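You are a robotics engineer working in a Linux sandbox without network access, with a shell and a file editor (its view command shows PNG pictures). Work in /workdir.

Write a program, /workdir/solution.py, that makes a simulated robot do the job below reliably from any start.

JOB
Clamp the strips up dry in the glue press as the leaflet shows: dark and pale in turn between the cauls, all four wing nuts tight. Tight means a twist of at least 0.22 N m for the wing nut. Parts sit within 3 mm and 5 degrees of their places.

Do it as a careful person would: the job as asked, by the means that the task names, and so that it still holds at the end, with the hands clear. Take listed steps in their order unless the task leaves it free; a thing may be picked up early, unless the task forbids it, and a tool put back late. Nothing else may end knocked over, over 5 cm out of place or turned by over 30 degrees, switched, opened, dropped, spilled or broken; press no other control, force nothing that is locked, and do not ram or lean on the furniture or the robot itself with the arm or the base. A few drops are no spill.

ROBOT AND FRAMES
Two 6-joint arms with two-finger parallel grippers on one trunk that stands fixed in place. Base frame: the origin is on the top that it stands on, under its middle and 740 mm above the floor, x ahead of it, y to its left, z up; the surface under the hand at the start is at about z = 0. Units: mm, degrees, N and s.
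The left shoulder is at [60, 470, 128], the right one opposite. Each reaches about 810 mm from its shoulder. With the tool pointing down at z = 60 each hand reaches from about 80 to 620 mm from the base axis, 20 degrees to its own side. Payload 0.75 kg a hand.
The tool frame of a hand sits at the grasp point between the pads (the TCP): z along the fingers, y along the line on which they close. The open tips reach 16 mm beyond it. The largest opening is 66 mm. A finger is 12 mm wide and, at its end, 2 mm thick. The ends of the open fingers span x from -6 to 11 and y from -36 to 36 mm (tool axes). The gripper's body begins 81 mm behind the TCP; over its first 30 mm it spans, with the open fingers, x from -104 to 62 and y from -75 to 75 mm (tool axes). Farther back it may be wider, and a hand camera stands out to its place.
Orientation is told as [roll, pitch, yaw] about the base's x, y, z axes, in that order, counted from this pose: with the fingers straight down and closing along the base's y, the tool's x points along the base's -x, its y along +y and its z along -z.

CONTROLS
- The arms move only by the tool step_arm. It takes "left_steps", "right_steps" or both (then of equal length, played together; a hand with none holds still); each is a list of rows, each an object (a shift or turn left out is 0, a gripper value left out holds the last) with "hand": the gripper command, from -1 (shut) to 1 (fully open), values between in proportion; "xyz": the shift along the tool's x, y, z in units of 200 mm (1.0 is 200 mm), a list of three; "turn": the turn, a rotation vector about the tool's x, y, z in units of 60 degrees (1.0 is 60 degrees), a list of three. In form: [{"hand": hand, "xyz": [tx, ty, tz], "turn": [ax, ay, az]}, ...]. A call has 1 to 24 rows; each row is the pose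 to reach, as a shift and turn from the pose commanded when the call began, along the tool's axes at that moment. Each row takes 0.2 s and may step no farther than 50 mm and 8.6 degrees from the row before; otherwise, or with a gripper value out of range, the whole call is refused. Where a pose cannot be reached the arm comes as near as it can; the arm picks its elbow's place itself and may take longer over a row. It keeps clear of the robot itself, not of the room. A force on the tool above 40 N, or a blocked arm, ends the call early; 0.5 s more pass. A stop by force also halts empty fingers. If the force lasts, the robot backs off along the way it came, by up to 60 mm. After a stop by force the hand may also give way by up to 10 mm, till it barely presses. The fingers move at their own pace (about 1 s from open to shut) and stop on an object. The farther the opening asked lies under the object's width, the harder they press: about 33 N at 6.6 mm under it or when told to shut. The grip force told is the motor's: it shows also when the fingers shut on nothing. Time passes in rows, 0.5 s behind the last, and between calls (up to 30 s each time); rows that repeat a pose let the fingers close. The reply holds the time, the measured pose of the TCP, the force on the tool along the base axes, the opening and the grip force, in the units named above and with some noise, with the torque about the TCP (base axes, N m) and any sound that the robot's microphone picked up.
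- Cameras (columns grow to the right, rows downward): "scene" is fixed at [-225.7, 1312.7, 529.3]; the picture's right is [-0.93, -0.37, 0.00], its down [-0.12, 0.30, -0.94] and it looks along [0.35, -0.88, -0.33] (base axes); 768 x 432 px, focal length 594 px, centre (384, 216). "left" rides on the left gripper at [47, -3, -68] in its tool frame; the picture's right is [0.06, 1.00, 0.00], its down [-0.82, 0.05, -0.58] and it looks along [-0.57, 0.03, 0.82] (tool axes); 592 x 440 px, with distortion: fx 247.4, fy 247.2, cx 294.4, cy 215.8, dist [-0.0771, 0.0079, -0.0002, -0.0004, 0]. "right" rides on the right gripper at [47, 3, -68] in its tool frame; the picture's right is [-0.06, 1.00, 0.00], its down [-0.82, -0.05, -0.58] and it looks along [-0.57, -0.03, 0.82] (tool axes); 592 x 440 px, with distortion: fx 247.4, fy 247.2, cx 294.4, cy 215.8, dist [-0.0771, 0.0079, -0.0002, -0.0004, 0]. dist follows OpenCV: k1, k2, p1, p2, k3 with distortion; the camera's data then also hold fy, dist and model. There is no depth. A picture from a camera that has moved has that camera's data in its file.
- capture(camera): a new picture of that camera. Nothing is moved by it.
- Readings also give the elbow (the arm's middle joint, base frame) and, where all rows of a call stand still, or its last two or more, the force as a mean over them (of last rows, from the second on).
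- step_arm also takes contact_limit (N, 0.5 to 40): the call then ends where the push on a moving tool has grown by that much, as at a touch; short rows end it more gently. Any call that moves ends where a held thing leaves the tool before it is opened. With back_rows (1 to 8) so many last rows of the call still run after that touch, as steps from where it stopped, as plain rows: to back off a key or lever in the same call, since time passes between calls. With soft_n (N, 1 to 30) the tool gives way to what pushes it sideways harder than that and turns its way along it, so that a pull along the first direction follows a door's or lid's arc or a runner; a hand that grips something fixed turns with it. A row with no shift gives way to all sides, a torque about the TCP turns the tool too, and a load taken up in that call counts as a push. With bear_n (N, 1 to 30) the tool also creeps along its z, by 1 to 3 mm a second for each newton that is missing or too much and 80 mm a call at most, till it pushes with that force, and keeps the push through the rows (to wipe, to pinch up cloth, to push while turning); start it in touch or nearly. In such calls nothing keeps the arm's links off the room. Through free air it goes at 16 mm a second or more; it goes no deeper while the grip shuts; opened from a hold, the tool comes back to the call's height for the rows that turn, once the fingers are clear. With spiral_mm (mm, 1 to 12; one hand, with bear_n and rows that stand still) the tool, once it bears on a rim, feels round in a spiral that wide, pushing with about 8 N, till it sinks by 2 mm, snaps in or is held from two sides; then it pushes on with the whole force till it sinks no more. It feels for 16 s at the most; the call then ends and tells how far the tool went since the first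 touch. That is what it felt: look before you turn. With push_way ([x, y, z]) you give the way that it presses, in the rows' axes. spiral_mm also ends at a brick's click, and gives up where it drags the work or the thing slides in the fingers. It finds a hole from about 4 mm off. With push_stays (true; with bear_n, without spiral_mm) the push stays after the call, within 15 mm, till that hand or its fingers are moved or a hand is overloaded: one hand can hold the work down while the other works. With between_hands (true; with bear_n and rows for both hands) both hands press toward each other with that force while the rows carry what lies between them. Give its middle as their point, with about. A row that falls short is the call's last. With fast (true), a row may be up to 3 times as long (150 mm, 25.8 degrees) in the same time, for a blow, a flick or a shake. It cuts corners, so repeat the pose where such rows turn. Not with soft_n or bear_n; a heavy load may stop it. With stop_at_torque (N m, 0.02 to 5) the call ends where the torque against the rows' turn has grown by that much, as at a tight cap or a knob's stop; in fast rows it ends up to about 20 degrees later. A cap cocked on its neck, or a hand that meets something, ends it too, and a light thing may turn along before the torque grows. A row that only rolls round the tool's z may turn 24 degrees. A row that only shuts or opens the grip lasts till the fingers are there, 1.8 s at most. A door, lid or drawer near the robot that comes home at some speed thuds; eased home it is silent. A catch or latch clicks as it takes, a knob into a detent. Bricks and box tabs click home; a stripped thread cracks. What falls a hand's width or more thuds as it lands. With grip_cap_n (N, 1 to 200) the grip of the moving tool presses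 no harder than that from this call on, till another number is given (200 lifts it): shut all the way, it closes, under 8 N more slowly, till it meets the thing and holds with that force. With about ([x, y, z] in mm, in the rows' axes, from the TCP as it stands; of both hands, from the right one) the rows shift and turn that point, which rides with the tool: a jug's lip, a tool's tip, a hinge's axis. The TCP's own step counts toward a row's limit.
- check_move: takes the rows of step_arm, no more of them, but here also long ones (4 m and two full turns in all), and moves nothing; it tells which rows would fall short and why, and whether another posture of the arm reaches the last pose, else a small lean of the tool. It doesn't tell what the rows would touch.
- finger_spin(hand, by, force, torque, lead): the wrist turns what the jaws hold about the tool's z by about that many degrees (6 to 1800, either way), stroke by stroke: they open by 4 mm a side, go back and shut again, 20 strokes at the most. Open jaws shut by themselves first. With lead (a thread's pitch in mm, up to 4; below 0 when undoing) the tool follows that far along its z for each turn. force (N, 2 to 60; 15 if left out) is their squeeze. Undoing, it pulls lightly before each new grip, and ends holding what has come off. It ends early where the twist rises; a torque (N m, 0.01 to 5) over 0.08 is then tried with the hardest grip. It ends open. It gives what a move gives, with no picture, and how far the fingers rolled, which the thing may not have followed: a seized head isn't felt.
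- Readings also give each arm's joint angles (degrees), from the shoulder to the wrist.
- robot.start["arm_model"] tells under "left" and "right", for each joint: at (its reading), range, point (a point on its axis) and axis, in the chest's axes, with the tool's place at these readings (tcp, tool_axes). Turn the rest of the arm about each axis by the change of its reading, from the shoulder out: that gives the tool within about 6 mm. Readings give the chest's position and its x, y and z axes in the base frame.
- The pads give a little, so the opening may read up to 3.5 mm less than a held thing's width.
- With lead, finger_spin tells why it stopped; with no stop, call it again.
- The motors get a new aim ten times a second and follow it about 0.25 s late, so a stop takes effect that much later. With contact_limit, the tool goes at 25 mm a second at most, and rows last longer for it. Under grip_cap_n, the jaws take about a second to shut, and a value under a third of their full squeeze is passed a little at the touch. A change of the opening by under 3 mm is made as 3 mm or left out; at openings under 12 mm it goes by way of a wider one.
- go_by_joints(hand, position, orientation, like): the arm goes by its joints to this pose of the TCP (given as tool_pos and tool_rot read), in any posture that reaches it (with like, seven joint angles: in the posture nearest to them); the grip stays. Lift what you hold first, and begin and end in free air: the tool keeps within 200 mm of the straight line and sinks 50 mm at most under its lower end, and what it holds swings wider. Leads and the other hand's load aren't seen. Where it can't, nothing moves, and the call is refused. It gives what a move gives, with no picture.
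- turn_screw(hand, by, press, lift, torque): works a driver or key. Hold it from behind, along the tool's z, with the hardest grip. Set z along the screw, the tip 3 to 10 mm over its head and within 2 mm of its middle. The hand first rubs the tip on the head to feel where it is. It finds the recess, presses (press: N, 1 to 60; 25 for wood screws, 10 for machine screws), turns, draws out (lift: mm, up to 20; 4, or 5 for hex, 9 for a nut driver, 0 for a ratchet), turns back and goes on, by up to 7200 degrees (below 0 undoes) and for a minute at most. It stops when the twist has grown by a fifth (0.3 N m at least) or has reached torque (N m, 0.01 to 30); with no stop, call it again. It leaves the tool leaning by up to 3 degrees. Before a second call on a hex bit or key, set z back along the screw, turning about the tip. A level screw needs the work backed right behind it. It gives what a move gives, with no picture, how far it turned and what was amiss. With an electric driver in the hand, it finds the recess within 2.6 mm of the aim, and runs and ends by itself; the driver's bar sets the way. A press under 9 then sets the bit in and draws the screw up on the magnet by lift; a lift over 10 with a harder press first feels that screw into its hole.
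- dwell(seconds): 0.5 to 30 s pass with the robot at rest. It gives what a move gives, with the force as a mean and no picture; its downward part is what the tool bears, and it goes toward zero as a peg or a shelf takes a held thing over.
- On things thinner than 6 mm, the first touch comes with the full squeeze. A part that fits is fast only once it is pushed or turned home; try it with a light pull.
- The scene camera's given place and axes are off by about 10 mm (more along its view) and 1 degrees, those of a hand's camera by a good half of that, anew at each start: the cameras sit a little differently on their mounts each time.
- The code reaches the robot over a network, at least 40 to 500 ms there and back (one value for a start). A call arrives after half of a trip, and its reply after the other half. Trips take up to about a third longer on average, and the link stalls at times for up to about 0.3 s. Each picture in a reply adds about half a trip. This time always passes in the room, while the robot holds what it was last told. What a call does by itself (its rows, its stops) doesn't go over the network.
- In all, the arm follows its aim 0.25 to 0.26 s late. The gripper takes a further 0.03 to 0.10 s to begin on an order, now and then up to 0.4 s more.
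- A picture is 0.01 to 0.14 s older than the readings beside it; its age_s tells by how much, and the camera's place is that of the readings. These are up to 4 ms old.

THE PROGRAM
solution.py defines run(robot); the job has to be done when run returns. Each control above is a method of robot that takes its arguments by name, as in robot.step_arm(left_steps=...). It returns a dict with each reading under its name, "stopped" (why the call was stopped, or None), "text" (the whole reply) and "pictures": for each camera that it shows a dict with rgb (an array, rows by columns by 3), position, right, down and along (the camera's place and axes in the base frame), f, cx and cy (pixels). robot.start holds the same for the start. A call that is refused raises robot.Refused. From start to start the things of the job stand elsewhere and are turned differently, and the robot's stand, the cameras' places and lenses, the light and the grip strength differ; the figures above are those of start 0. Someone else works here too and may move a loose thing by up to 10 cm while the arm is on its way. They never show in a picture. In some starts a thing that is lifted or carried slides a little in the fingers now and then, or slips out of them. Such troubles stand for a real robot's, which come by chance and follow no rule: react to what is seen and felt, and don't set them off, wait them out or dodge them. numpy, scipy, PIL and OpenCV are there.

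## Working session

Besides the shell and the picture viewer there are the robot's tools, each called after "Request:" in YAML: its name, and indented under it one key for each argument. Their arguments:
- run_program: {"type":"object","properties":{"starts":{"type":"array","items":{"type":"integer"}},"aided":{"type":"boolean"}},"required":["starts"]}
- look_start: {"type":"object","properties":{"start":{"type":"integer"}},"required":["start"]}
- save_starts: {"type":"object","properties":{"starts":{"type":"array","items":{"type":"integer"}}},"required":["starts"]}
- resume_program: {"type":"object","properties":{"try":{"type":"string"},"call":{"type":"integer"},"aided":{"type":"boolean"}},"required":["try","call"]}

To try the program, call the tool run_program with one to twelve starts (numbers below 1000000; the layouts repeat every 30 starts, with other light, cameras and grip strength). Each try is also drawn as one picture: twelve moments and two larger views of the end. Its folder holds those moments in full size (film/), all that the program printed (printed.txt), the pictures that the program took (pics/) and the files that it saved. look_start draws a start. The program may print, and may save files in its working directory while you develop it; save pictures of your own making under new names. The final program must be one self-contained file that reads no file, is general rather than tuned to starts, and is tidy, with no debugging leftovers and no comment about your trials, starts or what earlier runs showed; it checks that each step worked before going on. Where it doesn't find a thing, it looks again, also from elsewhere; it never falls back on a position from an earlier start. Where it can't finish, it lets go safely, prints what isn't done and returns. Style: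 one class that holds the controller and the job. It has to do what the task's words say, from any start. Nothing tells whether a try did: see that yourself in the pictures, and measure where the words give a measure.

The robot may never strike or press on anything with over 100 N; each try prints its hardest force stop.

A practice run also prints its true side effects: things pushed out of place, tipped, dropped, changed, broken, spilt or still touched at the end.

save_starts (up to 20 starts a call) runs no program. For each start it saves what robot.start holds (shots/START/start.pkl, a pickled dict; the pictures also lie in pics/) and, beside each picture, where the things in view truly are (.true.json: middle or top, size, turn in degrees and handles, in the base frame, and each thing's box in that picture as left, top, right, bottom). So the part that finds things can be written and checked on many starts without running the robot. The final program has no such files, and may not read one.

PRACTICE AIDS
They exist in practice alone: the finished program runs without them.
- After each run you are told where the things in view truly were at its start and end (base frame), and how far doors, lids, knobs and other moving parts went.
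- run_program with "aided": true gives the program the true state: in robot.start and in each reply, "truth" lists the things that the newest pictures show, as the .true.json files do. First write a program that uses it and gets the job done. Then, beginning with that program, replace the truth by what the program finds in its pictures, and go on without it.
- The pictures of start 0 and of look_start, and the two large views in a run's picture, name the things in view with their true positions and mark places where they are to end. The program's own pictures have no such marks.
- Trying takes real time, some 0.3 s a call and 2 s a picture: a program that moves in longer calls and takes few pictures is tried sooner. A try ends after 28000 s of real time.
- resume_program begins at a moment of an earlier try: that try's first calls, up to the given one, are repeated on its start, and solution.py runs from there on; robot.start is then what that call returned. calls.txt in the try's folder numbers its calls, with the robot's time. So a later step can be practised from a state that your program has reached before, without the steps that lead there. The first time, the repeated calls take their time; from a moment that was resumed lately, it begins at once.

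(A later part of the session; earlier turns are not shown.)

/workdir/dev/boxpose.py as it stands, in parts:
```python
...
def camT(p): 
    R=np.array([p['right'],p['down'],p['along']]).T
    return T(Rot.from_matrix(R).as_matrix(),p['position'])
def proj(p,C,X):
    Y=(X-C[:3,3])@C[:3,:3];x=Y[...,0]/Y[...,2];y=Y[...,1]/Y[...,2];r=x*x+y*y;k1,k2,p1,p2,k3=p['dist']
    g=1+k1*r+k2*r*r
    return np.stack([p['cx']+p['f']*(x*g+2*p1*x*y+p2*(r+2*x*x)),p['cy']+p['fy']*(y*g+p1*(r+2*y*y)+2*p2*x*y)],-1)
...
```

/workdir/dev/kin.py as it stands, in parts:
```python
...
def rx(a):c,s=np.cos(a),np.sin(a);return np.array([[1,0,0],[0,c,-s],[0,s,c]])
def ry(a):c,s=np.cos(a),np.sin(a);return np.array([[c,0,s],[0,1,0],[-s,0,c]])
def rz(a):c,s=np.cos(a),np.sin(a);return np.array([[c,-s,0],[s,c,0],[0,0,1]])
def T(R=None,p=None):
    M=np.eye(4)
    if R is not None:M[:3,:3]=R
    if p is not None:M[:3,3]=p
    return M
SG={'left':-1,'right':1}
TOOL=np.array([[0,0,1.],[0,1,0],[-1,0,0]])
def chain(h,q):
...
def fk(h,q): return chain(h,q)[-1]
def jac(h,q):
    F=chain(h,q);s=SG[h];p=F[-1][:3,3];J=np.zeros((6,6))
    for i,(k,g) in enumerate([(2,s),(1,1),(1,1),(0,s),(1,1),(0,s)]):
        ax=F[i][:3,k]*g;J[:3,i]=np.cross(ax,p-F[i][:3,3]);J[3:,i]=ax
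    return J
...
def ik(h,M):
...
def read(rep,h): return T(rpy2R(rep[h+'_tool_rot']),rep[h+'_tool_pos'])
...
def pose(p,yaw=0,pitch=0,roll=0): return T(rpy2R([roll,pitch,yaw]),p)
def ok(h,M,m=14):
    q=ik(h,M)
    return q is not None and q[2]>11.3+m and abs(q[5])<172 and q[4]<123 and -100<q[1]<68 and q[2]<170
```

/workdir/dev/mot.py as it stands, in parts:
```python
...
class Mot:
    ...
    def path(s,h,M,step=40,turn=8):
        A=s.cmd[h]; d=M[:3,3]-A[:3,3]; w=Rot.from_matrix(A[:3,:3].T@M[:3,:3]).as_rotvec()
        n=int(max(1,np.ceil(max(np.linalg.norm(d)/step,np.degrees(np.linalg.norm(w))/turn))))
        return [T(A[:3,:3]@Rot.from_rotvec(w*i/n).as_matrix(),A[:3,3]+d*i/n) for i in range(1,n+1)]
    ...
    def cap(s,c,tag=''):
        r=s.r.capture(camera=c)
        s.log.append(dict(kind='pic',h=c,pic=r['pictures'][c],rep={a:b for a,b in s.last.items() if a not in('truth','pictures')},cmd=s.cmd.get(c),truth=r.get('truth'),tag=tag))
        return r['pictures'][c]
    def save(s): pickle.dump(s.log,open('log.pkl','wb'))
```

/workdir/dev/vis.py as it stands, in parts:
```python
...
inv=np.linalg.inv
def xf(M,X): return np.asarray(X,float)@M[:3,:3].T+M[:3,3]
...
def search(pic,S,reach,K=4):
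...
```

```bash
cd /workdir/dev; cat > t7.py <<'E'
from vis import *
import pickle
from scipy.optimize import least_squares
def rv(v):return Rot.from_rotvec(v).as_matrix()
def grav(h,q):
    F=chain(h,q);pts=[(F[1]@[20,0,210,1],.8,1),(F[2]@[100,0,0,1],.32,2),(F[3]@[-50,0,0,1],.41,3),(F[4]@[50,0,0,1],.12,4),(F[6]@[-15,0,-110,1],.8,5)]
    t=np.zeros(6);J=jac(h,q)
    for j in range(6):
        for p,m,l in pts:
            if l>=j:t[j]+=J[3:,j]@np.cross(p[:3]-F[j][:3,3],[0,0,-9.81*m])/1000
    return t
def fk2(h,q,e):
    s=SG[h];a=np.radians(q)
    return T(rv(np.r_[e[3:5],0]/57.3),np.array([60,-s*470,128])+e[:3])@T(rz(s*a[0])@ry(a[1]))@T(ry(a[2]-np.pi/2),[60,e[7],300+e[5]])@T(rx(s*a[3]),[300+e[6],0,0])@T(ry(a[4])@rx(s*a[5]))@T(TOOL,[200,0,0])
for run in('004_start3','004_start0'):
    L=pickle.load(open(f'../runs/{run}/log.pkl','rb'));Cs,B=pickle.load(open(f'{run}_C2.pkl','rb'))
    P=[x for x in L if x['kind']=='pic' and x['tag']=='cal']
    for h in('left','right'):
        D=[(x,C) for x,C in zip(P,Cs) if x['h']==h]
        Mn=[inv(read(x['rep'],h))@camT(x['pic']) for x,C in D]
        M=T(Rot.from_matrix([m[:3,:3] for m in Mn]).mean().as_matrix(),np.median([m[:3,3] for m in Mn],0))
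        Q=np.array([ik(h,camT(x['pic'])@inv(M)) for x,C in D]);G=np.array([grav(h,q) for q in Q])
        print(run,h,G.mean(0),G.std(0))
        for name,u in(('base',[1,0,0,0]),('base+g',[1,0,1,0]),('base+len+g',[1,1,1,0]),('all',[1,1,1,1])):
            def f(p):
                r=[]
                for (x,C),q,g in zip(D,Q,G):
                    E=fk2(h,q+p[6:12]+u[2]*p[12:18]*g+u[3]*p[18:24]*(q-Q.mean(0))/57.3,p[24:32]*np.r_[[u[0]]*5,[u[1]]*3])@T(rv(p[3:6]/57.3),p[:3])@M
                    r.append(np.r_[C[:3,3]-E[:3,3],Rot.from_matrix(C[:3,:3]@E[:3,:3].T).as_rotvec(degrees=True)*4])
                f.r=np.array(r);return np.r_[f.r.ravel(),p[:3]/20,p[3:6]/2,p[6:12]/8,p[12:24]/2,p[24:]/10]
            s=least_squares(f,np.zeros(32),loss='soft_l1');f(s.x);p=s.x
            print(' ',name,'rms',f.r.std(0)/[1,1,1,4,4,4],'mount',p[:3],'off',p[6:12],'\n      g',p[12:18],'gain',p[18:24],'geo',p[24:])
E
python3 t7.py
```

```text
004_start3 left [ 0.    6.56  4.05 -0.04  0.06  0.  ] [0.   1.45 0.12 0.13 0.1  0.01]
  base rms [0.36 0.28 0.29 0.06 0.06 0.03] mount [ 5.72  4.29 -1.43] off [-0.32  0.27 -0.34  0.66  0.85 -1.05] 
      g [-0. -0.  0. -0. -0. -0.] gain [-0. -0. -0. -0. -0. -0.] geo [ 0.56  0.45 -0.89 -0.05 -0.16  0.    0.    0.  ]
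  base+g rms [0.35 0.29 0.27 0.05 0.06 0.03] mount [ 5.84  4.29 -2.07] off [-0.31  0.24 -0.65  0.65  0.83 -1.05] 
      g [ 0.   -0.01  0.06 -0.35 -0.33  0.  ] gain [-0. -0.  0.  0. -0. -0.] geo [ 0.39  0.74 -1.21  0.08 -0.08  0.    0.    0.  ]
  base+len+g rms [0.35 0.28 0.25 0.05 0.06 0.03] mount [ 5.78  4.3  -1.9 ] off [-0.29  0.2  -0.67  0.66  0.85 -1.03] 
      g [ 0.   -0.01  0.06 -0.41 -0.32  0.04] gain [ 0. -0.  0. -0. -0.  0.] geo [-0.1   1.15 -1.42  0.14 -0.05  0.31  0.45  0.39]
  all rms [0.34 0.28 0.24 0.05 0.06 0.04] mount [ 5.7   4.33 -2.07] off [-0.28  0.36 -0.8   0.67  0.77 -1.02] 
      g [-0.   -0.01  0.08 -0.09 -0.11 -0.04] gain [-0.07  0.17  0.23  0.18  0.25 -0.  ] geo [-0.11  1.05 -0.21  0.08 -0.09 -0.46  0.11  0.49]
004_start3 right [0.   6.48 4.07 0.01 0.06 0.  ] [0.   1.28 0.1  0.12 0.1  0.01]
  base rms [0.3  0.27 0.31 0.05 0.07 0.03] mount [ 2.13 -2.43 -1.33] off [-0.25 -0.01 -0.47  0.36 -1.12  3.06] 
      g [ 0. -0. -0. -0. -0. -0.] gain [ 0. -0.  0. -0. -0. -0.] geo [-7.11 -0.66  0.51 -0.1   0.14  0.    0.    0.  ]
  base+g rms [0.29 0.27 0.3  0.05 0.07 0.03] mount [ 2.21 -2.46 -1.76] off [-0.26 -0.1   0.32  0.37 -1.13  3.06] 
      g [-0.   -0.   -0.2  -0.28  0.15 -0.26] gain [-0. -0. -0.  0.  0.  0.] geo [-7.15 -0.63  0.1  -0.21  0.2   0.    0.    0.  ]
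  base+len+g rms [0.28 0.25 0.3  0.05 0.06 0.03] mount [ 2.19 -2.46 -1.68] off [-0.21 -0.11  0.32  0.39 -1.13  3.1 ] 
      g [ 0.   -0.01 -0.2  -0.31  0.14 -0.26] gain [ 0.  0. -0. -0. -0.  0.] geo [-7.61 -0.66  0.   -0.25  0.2   0.21  0.17 -0.84]
  all rms [0.28 0.24 0.29 0.04 0.07 0.03] mount [ 2.11 -2.48 -1.81] off [-0.21  0.02  0.12  0.4  -1.16  3.1 ] 
      g [-0.    0.01 -0.17  0.01  0.32 -0.26] gain [-0.1   0.13  0.27  0.17  0.23 -0.  ] geo [-7.5  -0.66  1.26 -0.17  0.14 -0.8  -0.19 -0.8 ]
004_start0 left [ 0.    6.55  4.02 -0.03  0.04  0.  ] [0.   1.35 0.12 0.13 0.1  0.01]
  base rms [0.31 0.28 0.25 0.04 0.06 0.03] mount [-1.75  1.77 -0.21] off [ 0.16 -0.15  0.06 -0.43  0.13 -2.13] 
      g [-0.  0.  0.  0. -0. -0.] gain [-0. -0. -0. -0.  0. -0.] geo [ 0.87 -0.28 -0.31  0.08  0.04  0.    0.    0.  ]
  base+g rms [0.3  0.29 0.21 0.03 0.06 0.03] mount [-1.68  1.77 -0.7 ] off [ 0.15 -0.12 -0.74 -0.43  0.1  -2.13] 
      g [-0.   -0.01  0.18 -0.28 -0.41  0.09] gain [-0.  0.  0. -0.  0. -0.] geo [ 0.58  0.2  -0.32  0.23  0.12  0.    0.    0.  ]
  base+len+g rms [0.3  0.28 0.19 0.04 0.06 0.03] mount [-1.72  1.78 -0.58] off [ 0.17 -0.16 -0.66 -0.43  0.11 -2.12] 
      g [ 0.   -0.01  0.16 -0.33 -0.39  0.11] gain [-0.  0.  0.  0. -0. -0.] geo [ 0.21  0.58 -0.46  0.28  0.14  0.26  0.38  0.28]
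  all rms [0.3  0.28 0.17 0.03 0.06 0.03] mount [-1.81  1.8  -0.68] off [ 0.17 -0.   -0.61 -0.42  0.09 -2.11] 
      g [ 0.   -0.01  0.13  0.06 -0.18  0.07] gain [-0.02  0.24  0.25  0.24  0.19 -0.  ] geo [ 0.39  0.12  0.77  0.21  0.11 -0.8  -0.12  0.35]
004_start0 right [ 0.    6.44  4.02 -0.02  0.03  0.  ] [0.   1.31 0.13 0.12 0.13 0.01]
  base rms [0.36 0.25 0.25 0.05 0.06 0.03] mount [-4.48  5.95 11.97] off [-1.48  0.38  0.24  4.63 -0.34 -1.84] 
      g [-0. -0.  0. -0.  0. -0.] gain [-0.  0. -0.  0. -0. -0.] geo [-0.44 -4.35  1.46  0.23 -0.49  0.    0.    0.  ]
  base+g rms [0.36 0.25 0.24 0.05 0.06 0.03] mount [-4.45  5.95 11.83] off [-1.48  0.39  0.57  4.63 -0.35 -1.84] 
      g [-0.   -0.   -0.08 -0.02 -0.01 -0.09] gain [-0.  0.  0.  0.  0.  0.] geo [-0.44 -4.34  1.34  0.21 -0.48  0.    0.    0.  ]
  base+len+g rms [0.35 0.26 0.22 0.05 0.06 0.03] mount [-4.48  5.94 12.11] off [-1.48  0.31  0.59  4.63 -0.33 -1.84] 
      g [ 0.   -0.   -0.09 -0.09  0.01 -0.06] gain [ 0. -0. -0. -0.  0. -0.] geo [-0.91 -5.03  1.21  0.15 -0.44  0.34  0.74 -0.07]
  all rms [0.35 0.26 0.22 0.04 0.06 0.03] mount [-4.47  5.93 12.04] off [-1.48  0.18  0.66  4.62 -0.32 -1.83] 
      g [-0.    0.03 -0.12 -0.08  0.03 -0.02] gain [-0.02 -0.08  0.08 -0.02  0.03  0.01] geo [-0.81 -4.87  1.5   0.18 -0.45 -0.04  0.6  -0.05]
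```

```bash
cd /workdir/dev
cat > t8.py <<'E'
from vis import *
import pickle
from scipy.optimize import least_squares
def rv(v):return Rot.from_rotvec(v).as_matrix()
NOM={'left':T(rv(np.radians([-28.05,-26.45,83.63])),[47.1,-2.85,-68.45]),'right':T(rv(np.radians([-26.87,-28.5,90.22])),[47,2.85,-68.2])}
MT={('004_start3','left'):[5.72,4.29,-1.43,-.54,-.3,.07],('004_start3','right'):[2.13,-2.43,-1.33,.2,-.26,.17],('004_start0','left'):[-1.75,1.77,-.21,-.5,.05,.12],('004_start0','right'):[-4.48,5.95,11.97,-.17,0,-.11]}
D=[]
for (run,h),m in MT.items():
    L=pickle.load(open(f'../runs/{run}/log.pkl','rb'))
    for x in L:
        if x['kind']=='pic' and x['tag']=='finger' and x['h']==h: D.append((list(MT).index((run,h)),h,np.array(m),x['pic'],x['rep'][h+'_width']))
pickle.dump(D,open('fing.pkl','wb'))
# space carving: finger in its own frame
xs,ys,zs=np.arange(-30,60,.5),np.arange(-3,50,.5),np.arange(-75,22,.5)
G=np.stack(np.meshgrid(xs,ys,zs,indexing='ij'),-1).reshape(-1,3).astype(np.float32);keep=np.ones(len(G),bool)
for k,h,m,pic,w in D:
    C=T(rv(np.radians(m[3:])),m[:3])@NOM[h];g=cv2.GaussianBlur(pic['rgb'].mean(2),(0,0),.7);bright=g>125
    for s in(1,-1):
        i=np.flatnonzero(keep);X=(G[i]+[0,w/2,0])*[1,s,1];Y=xf(inv(C),X);ok_=(Y[:,2]>5)&(np.hypot(Y[:,0],Y[:,1])<1.9*Y[:,2])
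        u=proj(pic,C,X[ok_]).round().astype(int);i=i[ok_];v=(u[:,0]>=0)&(u[:,0]<592)&(u[:,1]>=0)&(u[:,1]<440)
        keep[i[v][bright[u[v,1],u[v,0]]]]=False
K=keep.reshape(len(xs),len(ys),len(zs))
for z in(18,16,15,14,13,12,10,5,0,-5,-10,-20,-30,-40):
    S=K[:,:,np.argmin(abs(zs-z))]
    print(z,[(float(x),float(ys[S[i]].min()),float(ys[S[i]].max())) for i,x in enumerate(xs) if S[i].any() and x%4==0][:9])
E
python3 t8.py
cat > t9.py <<'E'
from t8 import *
E
python3 - <<'E'
import pickle,cv2,numpy as np
D=pickle.load(open('fing.pkl','rb'))
ims=[cv2.resize((255*(D[i][3]['rgb'][140:260,160:420,::-1]/255.)**.6).astype(np.uint8),None,fx=3.3,fy=3.3,interpolation=cv2.INTER_CUBIC) for i in (0,4,24,28)]
cv2.imwrite('../v/m.png',np.vstack([np.hstack(ims[:2]),np.hstack(ims[2:])]))
E
```

```text
18 [(-28.0, 17.5, 45.5), (-24.0, 15.5, 41.0), (-20.0, 12.0, 36.0), (-16.0, 9.5, 30.5), (-12.0, 6.5, 26.0), (-8.0, 4.5, 21.0), (-4.0, 2.0, 15.5), (0.0, 1.5, 10.5), (4.0, 1.5, 5.0)]
16 [(-28.0, 17.5, 46.5), (-24.0, 15.0, 42.0), (-20.0, 12.0, 37.0), (-16.0, 9.0, 32.0), (-12.0, 6.5, 27.5), (-8.0, 4.0, 22.0), (-4.0, 2.0, 17.0), (0.0, 1.0, 12.0), (4.0, 1.0, 6.5)]
15 [(-28.0, 17.5, 47.5), (-24.0, 15.0, 42.5), (-20.0, 11.5, 37.5), (-16.0, 9.0, 32.5), (-12.0, 6.5, 28.0), (-8.0, 4.0, 23.0), (-4.0, 2.0, 18.0), (0.0, 0.5, 12.5), (4.0, 0.5, 7.5)]
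14 [(-28.0, 17.5, 48.0), (-24.0, 14.5, 43.0), (-20.0, 11.5, 38.0), (-16.0, 9.0, 33.5), (-12.0, 6.0, 28.5), (-8.0, 4.0, 23.5), (-4.0, 1.5, 18.5), (0.0, 0.5, 13.0), (4.0, 0.5, 8.0)]
13 [(-28.0, 17.5, 48.5), (-24.0, 14.5, 44.0), (-20.0, 11.5, 39.0), (-16.0, 8.5, 34.0), (-12.0, 6.0, 29.0), (-8.0, 3.5, 24.5), (-4.0, 1.5, 19.5), (0.0, 0.5, 14.0), (4.0, 0.5, 9.0)]
12 [(-28.0, 17.0, 49.5), (-24.0, 14.0, 44.5), (-20.0, 11.0, 40.0), (-16.0, 8.5, 35.0), (-12.0, 6.0, 29.5), (-8.0, 3.5, 25.0), (-4.0, 2.0, 20.0), (0.0, 0.5, 14.5), (4.0, 0.5, 9.5)]
10 [(-28.0, 17.0, 49.5), (-24.0, 14.0, 45.5), (-20.0, 11.0, 41.0), (-16.0, 8.5, 35.5), (-12.0, 5.5, 31.0), (-8.0, 3.5, 26.5), (-4.0, 1.5, 21.0), (0.0, 0.5, 16.0), (4.0, 0.5, 10.5)]
5 [(-28.0, 16.0, 49.5), (-24.0, 13.0, 48.5), (-20.0, 10.5, 44.0), (-16.0, 7.5, 39.0), (-12.0, 5.5, 34.5), (-8.0, 3.0, 30.0), (-4.0, 1.5, 24.5), (0.0, 1.5, 19.5), (4.0, 1.0, 14.5)]
0 [(-28.0, 15.0, 49.5), (-24.0, 12.5, 49.5), (-20.0, 9.5, 46.5), (-16.0, 7.0, 42.5), (-12.0, 4.5, 37.5), (-8.0, 3.0, 33.0), (-4.0, 2.0, 28.0), (0.0, 1.5, 23.0), (4.0, 1.0, 17.5)]
-5 [(-28.0, 14.5, 35.0), (-24.0, 12.0, 49.5), (-20.0, 9.0, 49.5), (-16.0, 6.5, 45.5), (-12.0, 4.5, 40.5), (-8.0, 2.5, 36.0), (-4.0, 2.0, 31.5), (0.0, 2.0, 26.5), (4.0, 1.5, 21.0)]
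-10 [(-28.0, 13.5, 34.0), (-24.0, 11.0, 49.5), (-20.0, 8.5, 49.5), (-16.0, 6.0, 49.5), (-12.0, 4.0, 44.0), (-8.0, 3.0, 39.0), (-4.0, 2.5, 34.5), (0.0, 2.5, 29.5), (4.0, 2.0, 24.5)]
-20 [(-28.0, 12.5, 34.0), (-24.0, 9.5, 31.5), (-20.0, 7.5, 49.5), (-16.0, 5.5, 49.5), (-12.0, 4.0, 49.5), (-8.0, 4.0, 49.5), (-4.0, 3.5, 46.0), (0.0, 3.0, 36.0), (4.0, 3.0, 31.0)]
-30 [(-28.0, 11.0, 32.0), (-24.0, 8.5, 29.5), (-20.0, 6.5, 27.5), (-16.0, 5.0, 25.0), (-12.0, 5.0, 49.5), (-8.0, 4.5, 49.5), (-4.0, 4.0, 49.5), (0.0, 4.0, 49.5), (4.0, 4.0, 47.0)]
-40 [(-28.0, 10.0, 31.5), (-24.0, 8.0, 28.5), (-20.0, 6.0, 27.0), (-16.0, 6.0, 24.5), (-12.0, 5.5, 22.0), (-8.0, 5.5, 49.5), (-4.0, 5.0, 49.5), (0.0, 5.0, 49.5), (4.0, 15.0, 47.0)]
```

View /workdir/v/m.png

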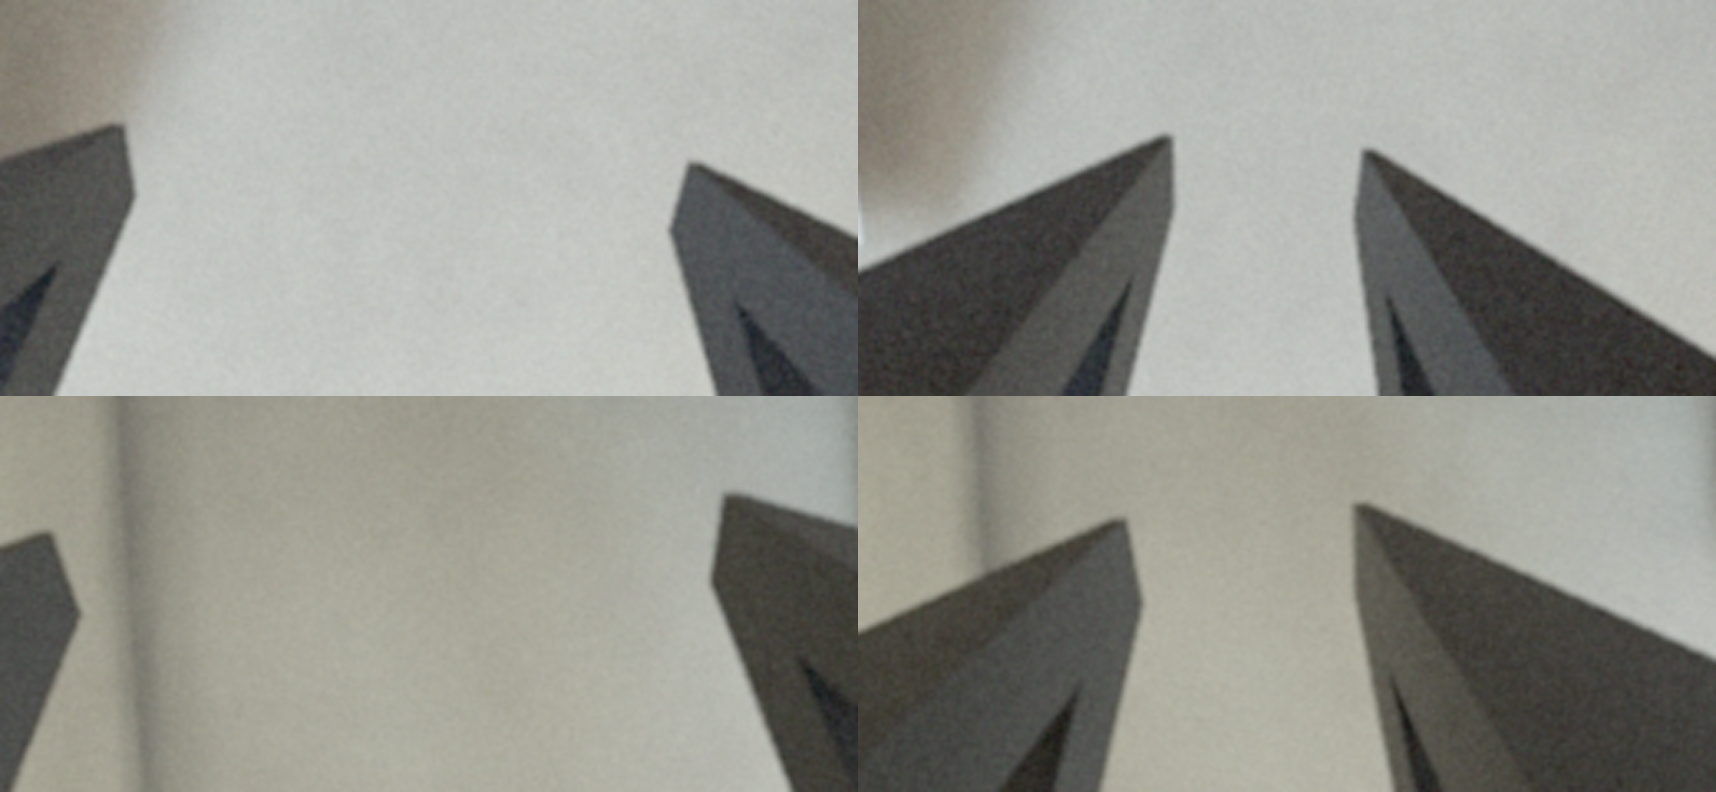

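```bash
cd /workdir/dev; cat > t9.py <<'E'
from vis import *
import pickle
from scipy.optimize import least_squares
def rv(v):return Rot.from_rotvec(v).as_matrix()
NOM={'left':T(rv(np.radians([-28.05,-26.45,83.63])),[47.1,-2.85,-68.45]),'right':T(rv(np.radians([-26.87,-28.5,90.22])),[47,2.85,-68.2])}
D=[d for d in pickle.load(open('fing.pkl','rb')) if d[4]>15]
# params: A: x,y at z=10 and z=-35 ; B: y,z at x=-4 and x=4 ; C: x,y at z=10 and z=-15
p0=np.array([-5,.5,-8,4.5, .5,15,.5,15, 8,3,22,19.]);p=np.r_[p0,np.zeros(24)]
def lines(p):
    return [([p[0],p[1],10],[p[2],p[3],-35],[0,-1,0]),([-3,p[4],p[5]],[3,p[6],p[7]],[0,-1,0]),([p[8],p[9],10],[p[10],p[11],-15],[0,1,1])]
def pts(p,w):
    X=[];Tn=[];O=[];I=[]
    for s in(1,-1):
        for i,(a,b,o) in enumerate(lines(p)):
            a,b=np.array(a),np.array(b);t=np.linspace(0,1,[40,8,25][i])[:,None]
            X.append((a+t*(b-a)+[0,w/2,0])*[1,s,1]);Tn.append(0*t+(b-a)*[1,s,1]);O.append(0*t+np.array(o)*[1,s,1]);I+=[i+3*(s<0)]*len(t)
    return np.vstack(X),np.vstack(Tn),np.vstack(O),np.array(I)
def cam(p,k,h,m):
    m=m+p[12+6*k:18+6*k];return T(rv(np.radians(m[3:])),m[:3])@NOM[h]
for reach in(25,10,4,2):
    SS=[]
    for k,h,m,pic,w in D:
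        C=cam(p,k,h,m);X,Tn,O,I=pts(p,w);uv=proj(pic,C,X);t=proj(pic,C,X+.01*Tn)-uv;t/=np.linalg.norm(t,axis=1)[:,None];n=np.c_[-t[:,1],t[:,0]]
        n*=np.sign(((proj(pic,C,X+.1*O)-uv)*n).sum(1))[:,None];S=NS(uv=uv,n=n,pol=-np.ones(len(n)));search(pic,S,reach,1)
        S.ok=(S.str[:,0]>.9)&(uv[:,0]>8)&(uv[:,0]<584)&(uv[:,1]<432);S.I=I;SS.append(S)
    def f(p):
        f.r=[(((proj(pic,cam(p,k,h,m),pts(p,w)[0])-S.uv)*S.n).sum(1)-S.off[:,0])[S.ok] for (k,h,m,pic,w),S in zip(D,SS)]
        return np.r_[np.concatenate(f.r),(p[12:].reshape(4,6)/[.15,.15,.4,.05,.05,.2]).ravel()*.7,(p[:12]-p0)/20]
    p=least_squares(f,p,loss='soft_l1',f_scale=.5).x;f(p)
    r=np.concatenate(f.r);I=np.concatenate([S.I[S.ok] for S in SS]);print(reach,[(round(np.median(r[I==i]),2),round(np.median(abs(r[I==i])),2)) for i in range(6)])
print(p[:12]);print(p[12:].reshape(4,6))
E
python3 t9.py | sed 's/np.float64//g'
```

```text
25 [((0.03), (0.15)), ((0.02), (0.35)), ((-0.05), (0.34)), ((0.03), (0.16)), ((-0.1), (0.37)), ((0.05), (0.3))]
10 [((0.01), (0.06)), ((-0.08), (0.35)), ((0.05), (0.16)), ((-0.01), (0.07)), ((0.01), (0.39)), ((0.02), (0.15))]
4 [((0.01), (0.06)), ((0.01), (0.41)), ((0.02), (0.09)), ((-0.0), (0.07)), ((0.03), (0.43)), ((-0.01), (0.07))]
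2 [((0.01), (0.06)), ((-0.01), (0.41)), ((0.01), (0.1)), ((-0.0), (0.07)), ((0.03), (0.45)), ((-0.03), (0.08))]
[ -3.31   0.41 -19.68   5.01   0.05  13.63  -0.16  15.87   9.65   4.1   14.74  14.74]
[[ 0.   -0.23  0.5  -0.13  0.02 -1.23]
 [-0.05 -0.46 -0.34  0.08  0.01  0.14]
 [-0.01 -0.05  0.34 -0.17 -0.02 -0.04]
 [ 0.06 -0.5  -0.48  0.02 -0.01  0.03]]
```

```bash
cd /workdir; cat > dev/cal3.py <<'E'
from mot import *
def rv(v):return Rot.from_rotvec(v).as_matrix()
NOM={'left':T(rv(np.radians([-28.05,-26.45,83.63])),[47.1,-2.85,-68.45]),'right':T(rv(np.radians([-26.87,-28.5,90.22])),[47,2.85,-68.2])}
CAL={'left':dict(m=[5.72,4.29,-1.43,-.54,-.3,.07],off=[-.32,.27,-.34,.66,.85,-1.05],b=[.56,.45,-.89,-.05,-.16]),'right':dict(m=[2.13,-2.43,-1.33,.2,-.26,.17],off=[-.25,-.01,-.47,.36,-1.12,3.06],b=[-7.11,-.66,.51,-.1,.14])}
def base(h):
    b=CAL[h]['b'];s=np.array([60,-SG[h]*470,128]);return T(rv(np.radians([b[3],b[4],0])),s+b[:3])@T(None,-s)
def tocmd(h,M): return fk(h,ik(h,np.linalg.inv(base(h))@M)-CAL[h]['off'])
def totrue(h,M): return base(h)@fk(h,ik(h,M)+CAL[h]['off'])
def mount(h): m=np.array(CAL[h]['m']);return T(rv(np.radians(m[3:])),m[:3])@NOM[h]
E
cat > solution.py <<'E'
import sys; sys.path.insert(0,'/workdir/dev')
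from cal3 import *
def run(robot):
    c=Mot(robot)
    def go(h,M,**k):
        if not ok(h,M,5): print('unreachable',h,M[:3,3],ik(h,M)); return False
        c.go(h,tocmd(h,M),**k); return True
    go('right',pose([300,-300,260]));go('left',pose([230,90,230]))
    go('right',pose([230,-70,250],90,-50))
    for yaw in(0,-45,-90):
        go('left',pose([230,90,230],yaw));c.cap('right','grip')
    go('left',pose([230,90,230],0));go('right',pose([230,-10,235],90,-50));c.cap('right','grip')
    go('left',pose([230,90,230],-90));c.cap('right','grip')
    go('right',pose([300,-350,260]))
    go('left',pose([334,64,190],-45));c.cap('left','stud')
    go('left',pose([330,70,165],-45));c.cap('left','stud')
    go('left',pose([315,85,165],-45,-35));c.cap('left','stud')
    go('left',pose([400,60,180],-45,-25))
    for p,y,t in(([505,40,70],-45,-25),([508,31,62],0,-25),([490,31,55],0,-40),([505,55,62],-70,-28),([505,93,70],0,-22),([490,93,55],0,-40),([505,100,75],-30,-20)):
        go('left',pose(np.add(p,[-30,0,70]),y,t));go('left',pose(p,y,t));c.cap('left','nut')
    go('left',pose([400,60,180],-45,-25));go('left',pose([300,350,260]))
    go('right',pose([400,-60,180],45,-25))
    for p,y,t in(([505,-45,70],45,-25),([515,-60,62],75,-28),([515,-60,62],85,-40),([500,10,75],45,-40)):
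        go('right',pose(np.add(p,[-30,0,70]),y,t));go('right',pose(p,y,t));c.cap('right','nut')
    c.save()
E
```

```text
(no output)
```

Request:
run_program:
  starts: [3]

```text
start 3: the program ran to its end; ended at 94 s after 58 calls; force stops 0; side effects: none; picture: runs/005_start3/film.png
truly, at the start (base frame, mm): green caul middle [307.0, 190.0, 6.0], turned -2.0 degrees; dark strip middle [331.0, 254.0, 5.0], turned 1.0 degrees; pale strip middle [338.0, -260.0, 5.0], turned 0.0 degrees; dark strip middle [272.0, 341.0, 5.0], turned -173.0 degrees; pale strip middle [384.0, -321.0, 5.0], turned 178.0 degrees; dark strip middle [301.0, 524.0, 5.0], turned 173.0 degrees; pale strip middle [540.0, -426.0, 5.0], turned -21.0 degrees; green caul middle [331.0, -194.0, 6.0], turned -1.0 degrees; cross batten middle [392.0, 71.0, 8.0], turned -73.0 degrees; cross batten middle [379.0, -88.0, 8.0], turned -98.0 degrees; guide pin middle [498.0, 140.0, 54.0], turned -90.0 degrees; guide pin middle [498.0, -140.0, 54.0], turned -90.0 degrees; wide washer middle [470.0, 93.0, 28.0], turned -90.0 degrees; wide washer middle [470.0, 31.0, 28.0], turned -90.0 degrees; wide washer middle [470.0, -31.0, 28.0], turned -90.0 degrees; wide washer middle [470.0, -93.0, 28.0], turned -90.0 degrees
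truly, at the end (base frame, mm): green caul middle [307.0, 190.0, 6.0], turned -2.0 degrees; dark strip middle [331.0, 254.0, 5.0], turned 1.0 degrees; pale strip middle [338.0, -260.0, 5.0], turned 0.0 degrees; dark strip middle [272.0, 341.0, 5.0], turned -173.0 degrees; pale strip middle [384.0, -321.0, 5.0], turned 178.0 degrees; dark strip middle [301.0, 524.0, 5.0], turned 173.0 degrees; pale strip middle [540.0, -426.0, 5.0], turned -21.0 degrees; green caul middle [331.0, -194.0, 6.0], turned -1.0 degrees; cross batten middle [392.0, 71.0, 8.0], turned -73.0 degrees; cross batten middle [379.0, -88.0, 8.0], turned -98.0 degrees; guide pin middle [494.0, 144.0, 54.0], turned -96.0 degrees; guide pin middle [502.0, -136.0, 54.0], turned -92.0 degrees; wide washer middle [470.0, 93.0, 28.0], turned -90.0 degrees; wide washer middle [470.0, 31.0, 28.0], turned -90.0 degrees; wide washer middle [470.0, -31.0, 28.0], turned -90.0 degrees; wide washer middle [470.0, -93.0, 28.0], turned -90.0 degrees
```

```bash
cd /workdir/dev; cat ../runs/005_start3/printed.txt | head; python3 - <<'E'
import pickle,cv2,numpy as np
L=pickle.load(open('../runs/005_start3/log.pkl','rb'))
g=lambda x:(255*(x['pic']['rgb'][::-1,::-1,::-1]/255.)**.7).astype(np.uint8)
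P=[x for x in L if x['kind']=='pic' and x['tag'] in('grip','stud')]
ims=[g(P[i]) for i in (0,2,3,4,6,7)]
cv2.imwrite('../v/m.png',np.vstack([np.hstack(ims[:3]),np.hstack(ims[3:])]))
P=[x for x in L if x['kind']=='pic' and x['tag']=='nut'];print(len(P))
ims=[cv2.resize(g(x)[190:400,190:420],None,fx=2,fy=2,interpolation=cv2.INTER_CUBIC) for x in P]
while len(ims)<12:ims.append(ims[0]*0)
cv2.imwrite('../v/n.png',np.vstack([np.hstack(ims[i:i+4]) for i in(0,4,8)]))
E
```

```text
11
```

View /workdir/v/m.png

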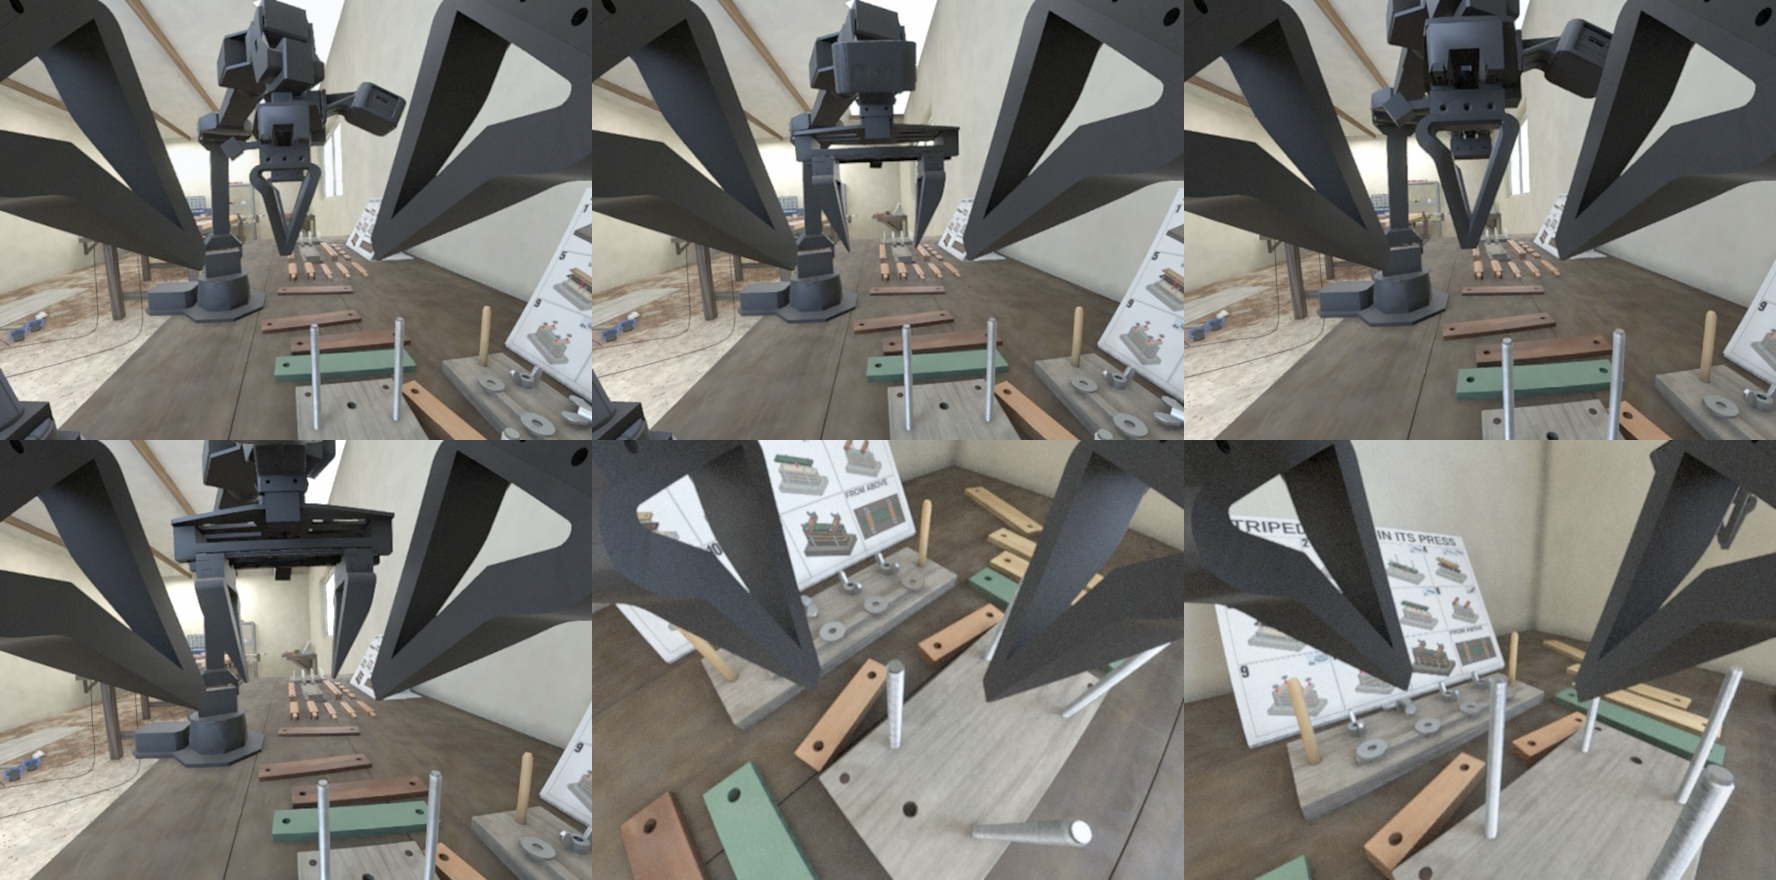

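View /workdir/v/n.png

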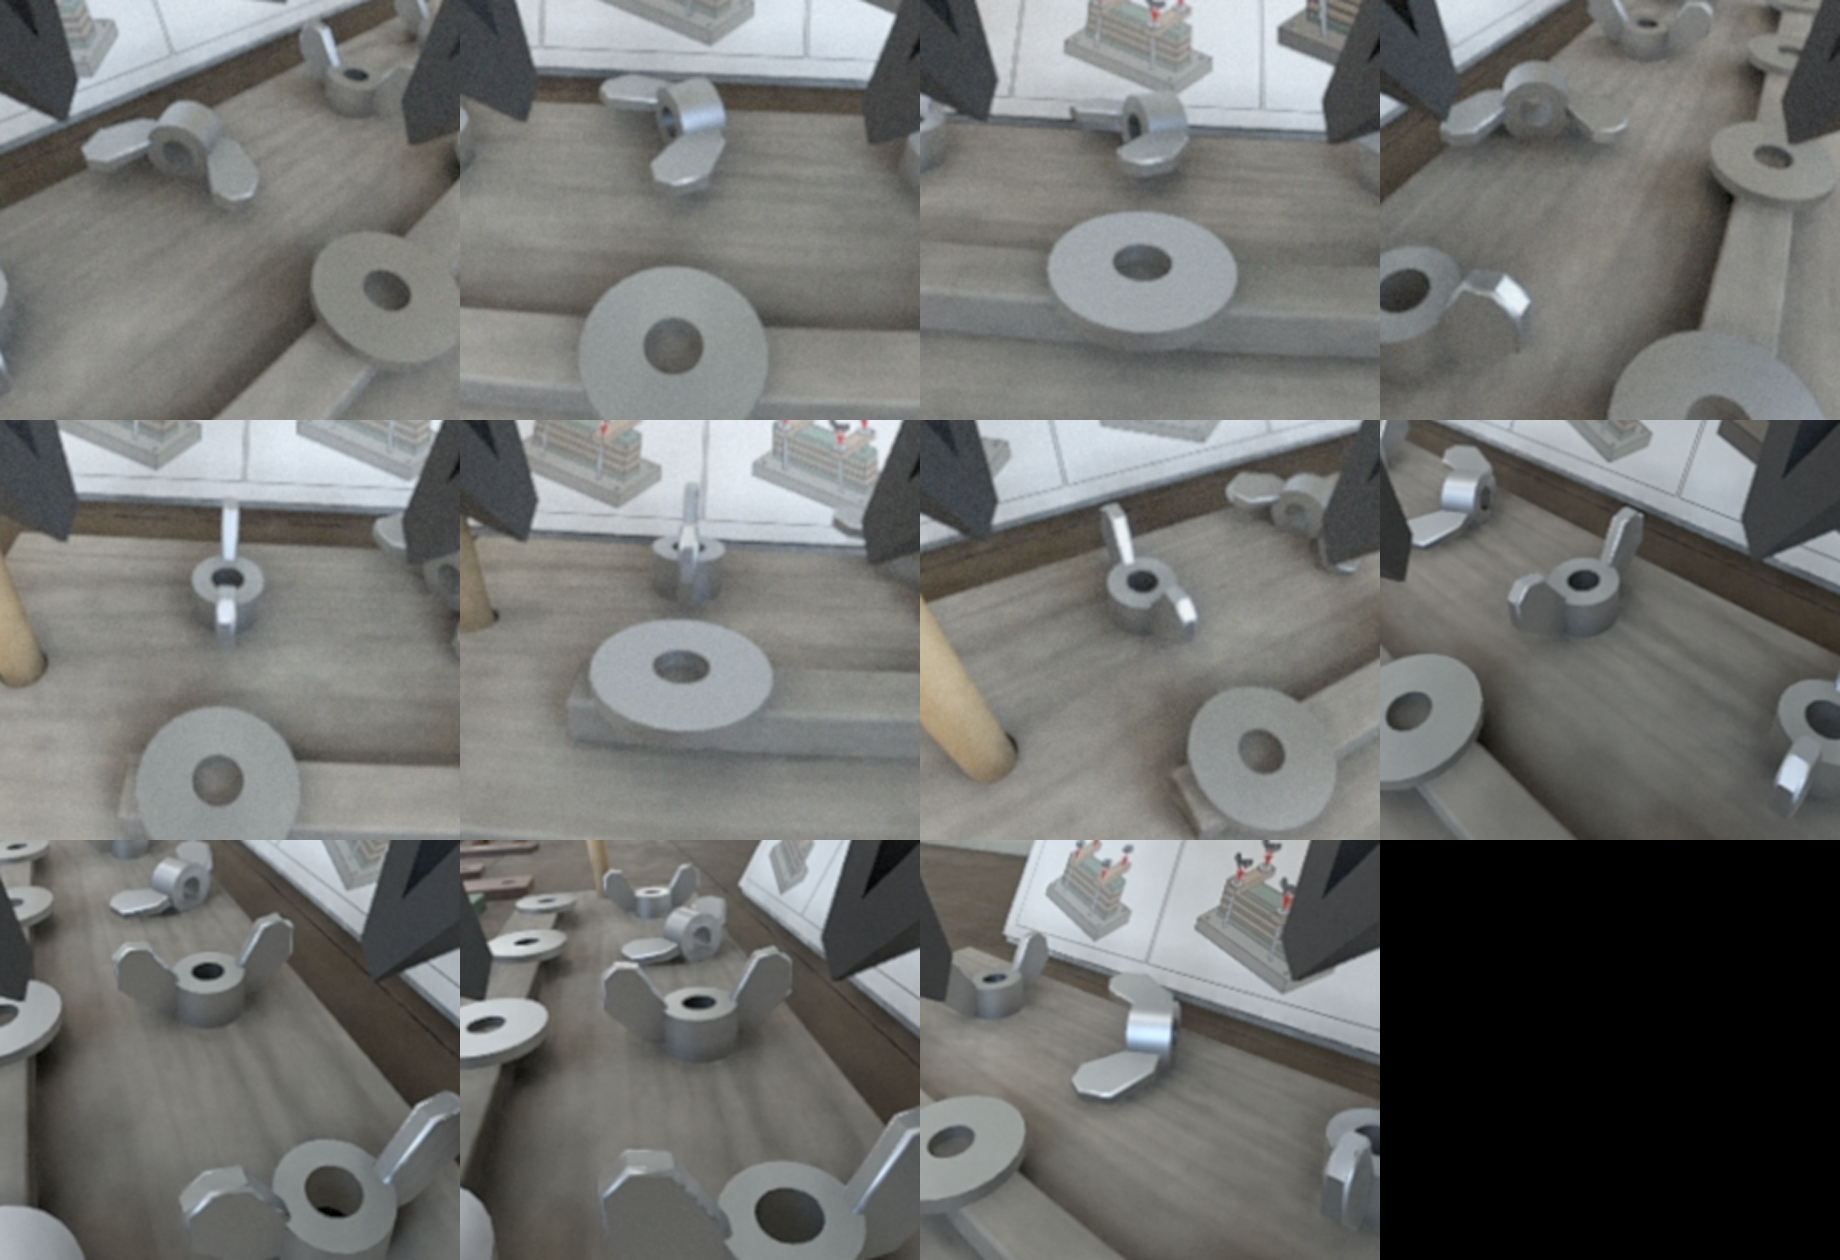

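```bash
cd /workdir/dev; cat > t10.py <<'E'
from vis import *
from cal3 import *
import pickle
L=pickle.load(open('../runs/005_start3/log.pkl','rb'))
def cam(x): return totrue(x['h'],camT(x['pic'])@inv(NOM[x['h']]))@mount(x['h'])
def plane(x,F,u0,u1,v0,v1,k,step=5):
    us,vs=np.meshgrid(np.arange(u0,u1,1/k),np.arange(v1,v0,-1/k));X=xf(F,np.stack([us,0*us,vs],-1))
    u=proj(x['pic'],cam(x),X).astype(np.float32);im=cv2.remap((255*(x['pic']['rgb'][:,:,::-1]/255.)**.7).astype(np.uint8),u[...,0],u[...,1],cv2.INTER_CUBIC)
    for a in range(-200,200,step):
        for b in range(-200,200,step):
            if u0<a<u1 and v0<b<v1: cv2.circle(im,(int((a-u0)*k),int((v1-b)*k)),1,(0,0,255) if a==0 or b==0 else (0,255,255),-1)
    return im
if __name__=='__main__':
    N=[x for x in L if x['kind']=='pic' and x['tag']=='nut'];G=[x for x in L if x['kind']=='pic' and x['tag']=='grip'];S=[x for x in L if x['kind']=='pic' and x['tag']=='stud']
    r1=[plane(N[9],T(None,[520.3,-31.2,18]),-30,30,-5,35,10),plane(N[8],T(None,[520.3,-31.2,18]),-30,30,-5,35,10),plane(S[1],T(rz(-.8),[334.7,63.8,140]),-15,15,-25,15,10),plane(G[3],T(None,[334.7,63.8,140]),-15,15,-25,15,10)]
    tl=lambda x:totrue('left',read(x['rep'],'left'))
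    r2=[plane(G[3],tl(G[3])@T(np.diag([-1,1,-1]),[0,-36,0]),-75,75,-25,125,4,10),plane(G[4],tl(G[4])@T(np.diag([-1,1,-1])@rz(np.pi/2)),-75,75,-25,125,4,10),plane(G[0],tl(G[0])@T(np.diag([-1,1,-1])),-70,130,-25,175,3,10)]
    cv2.imwrite('../v/m.png',np.vstack([np.hstack(r1),np.hstack(r2)]))
E
python3 t10.py
```

```text
(no output)
```

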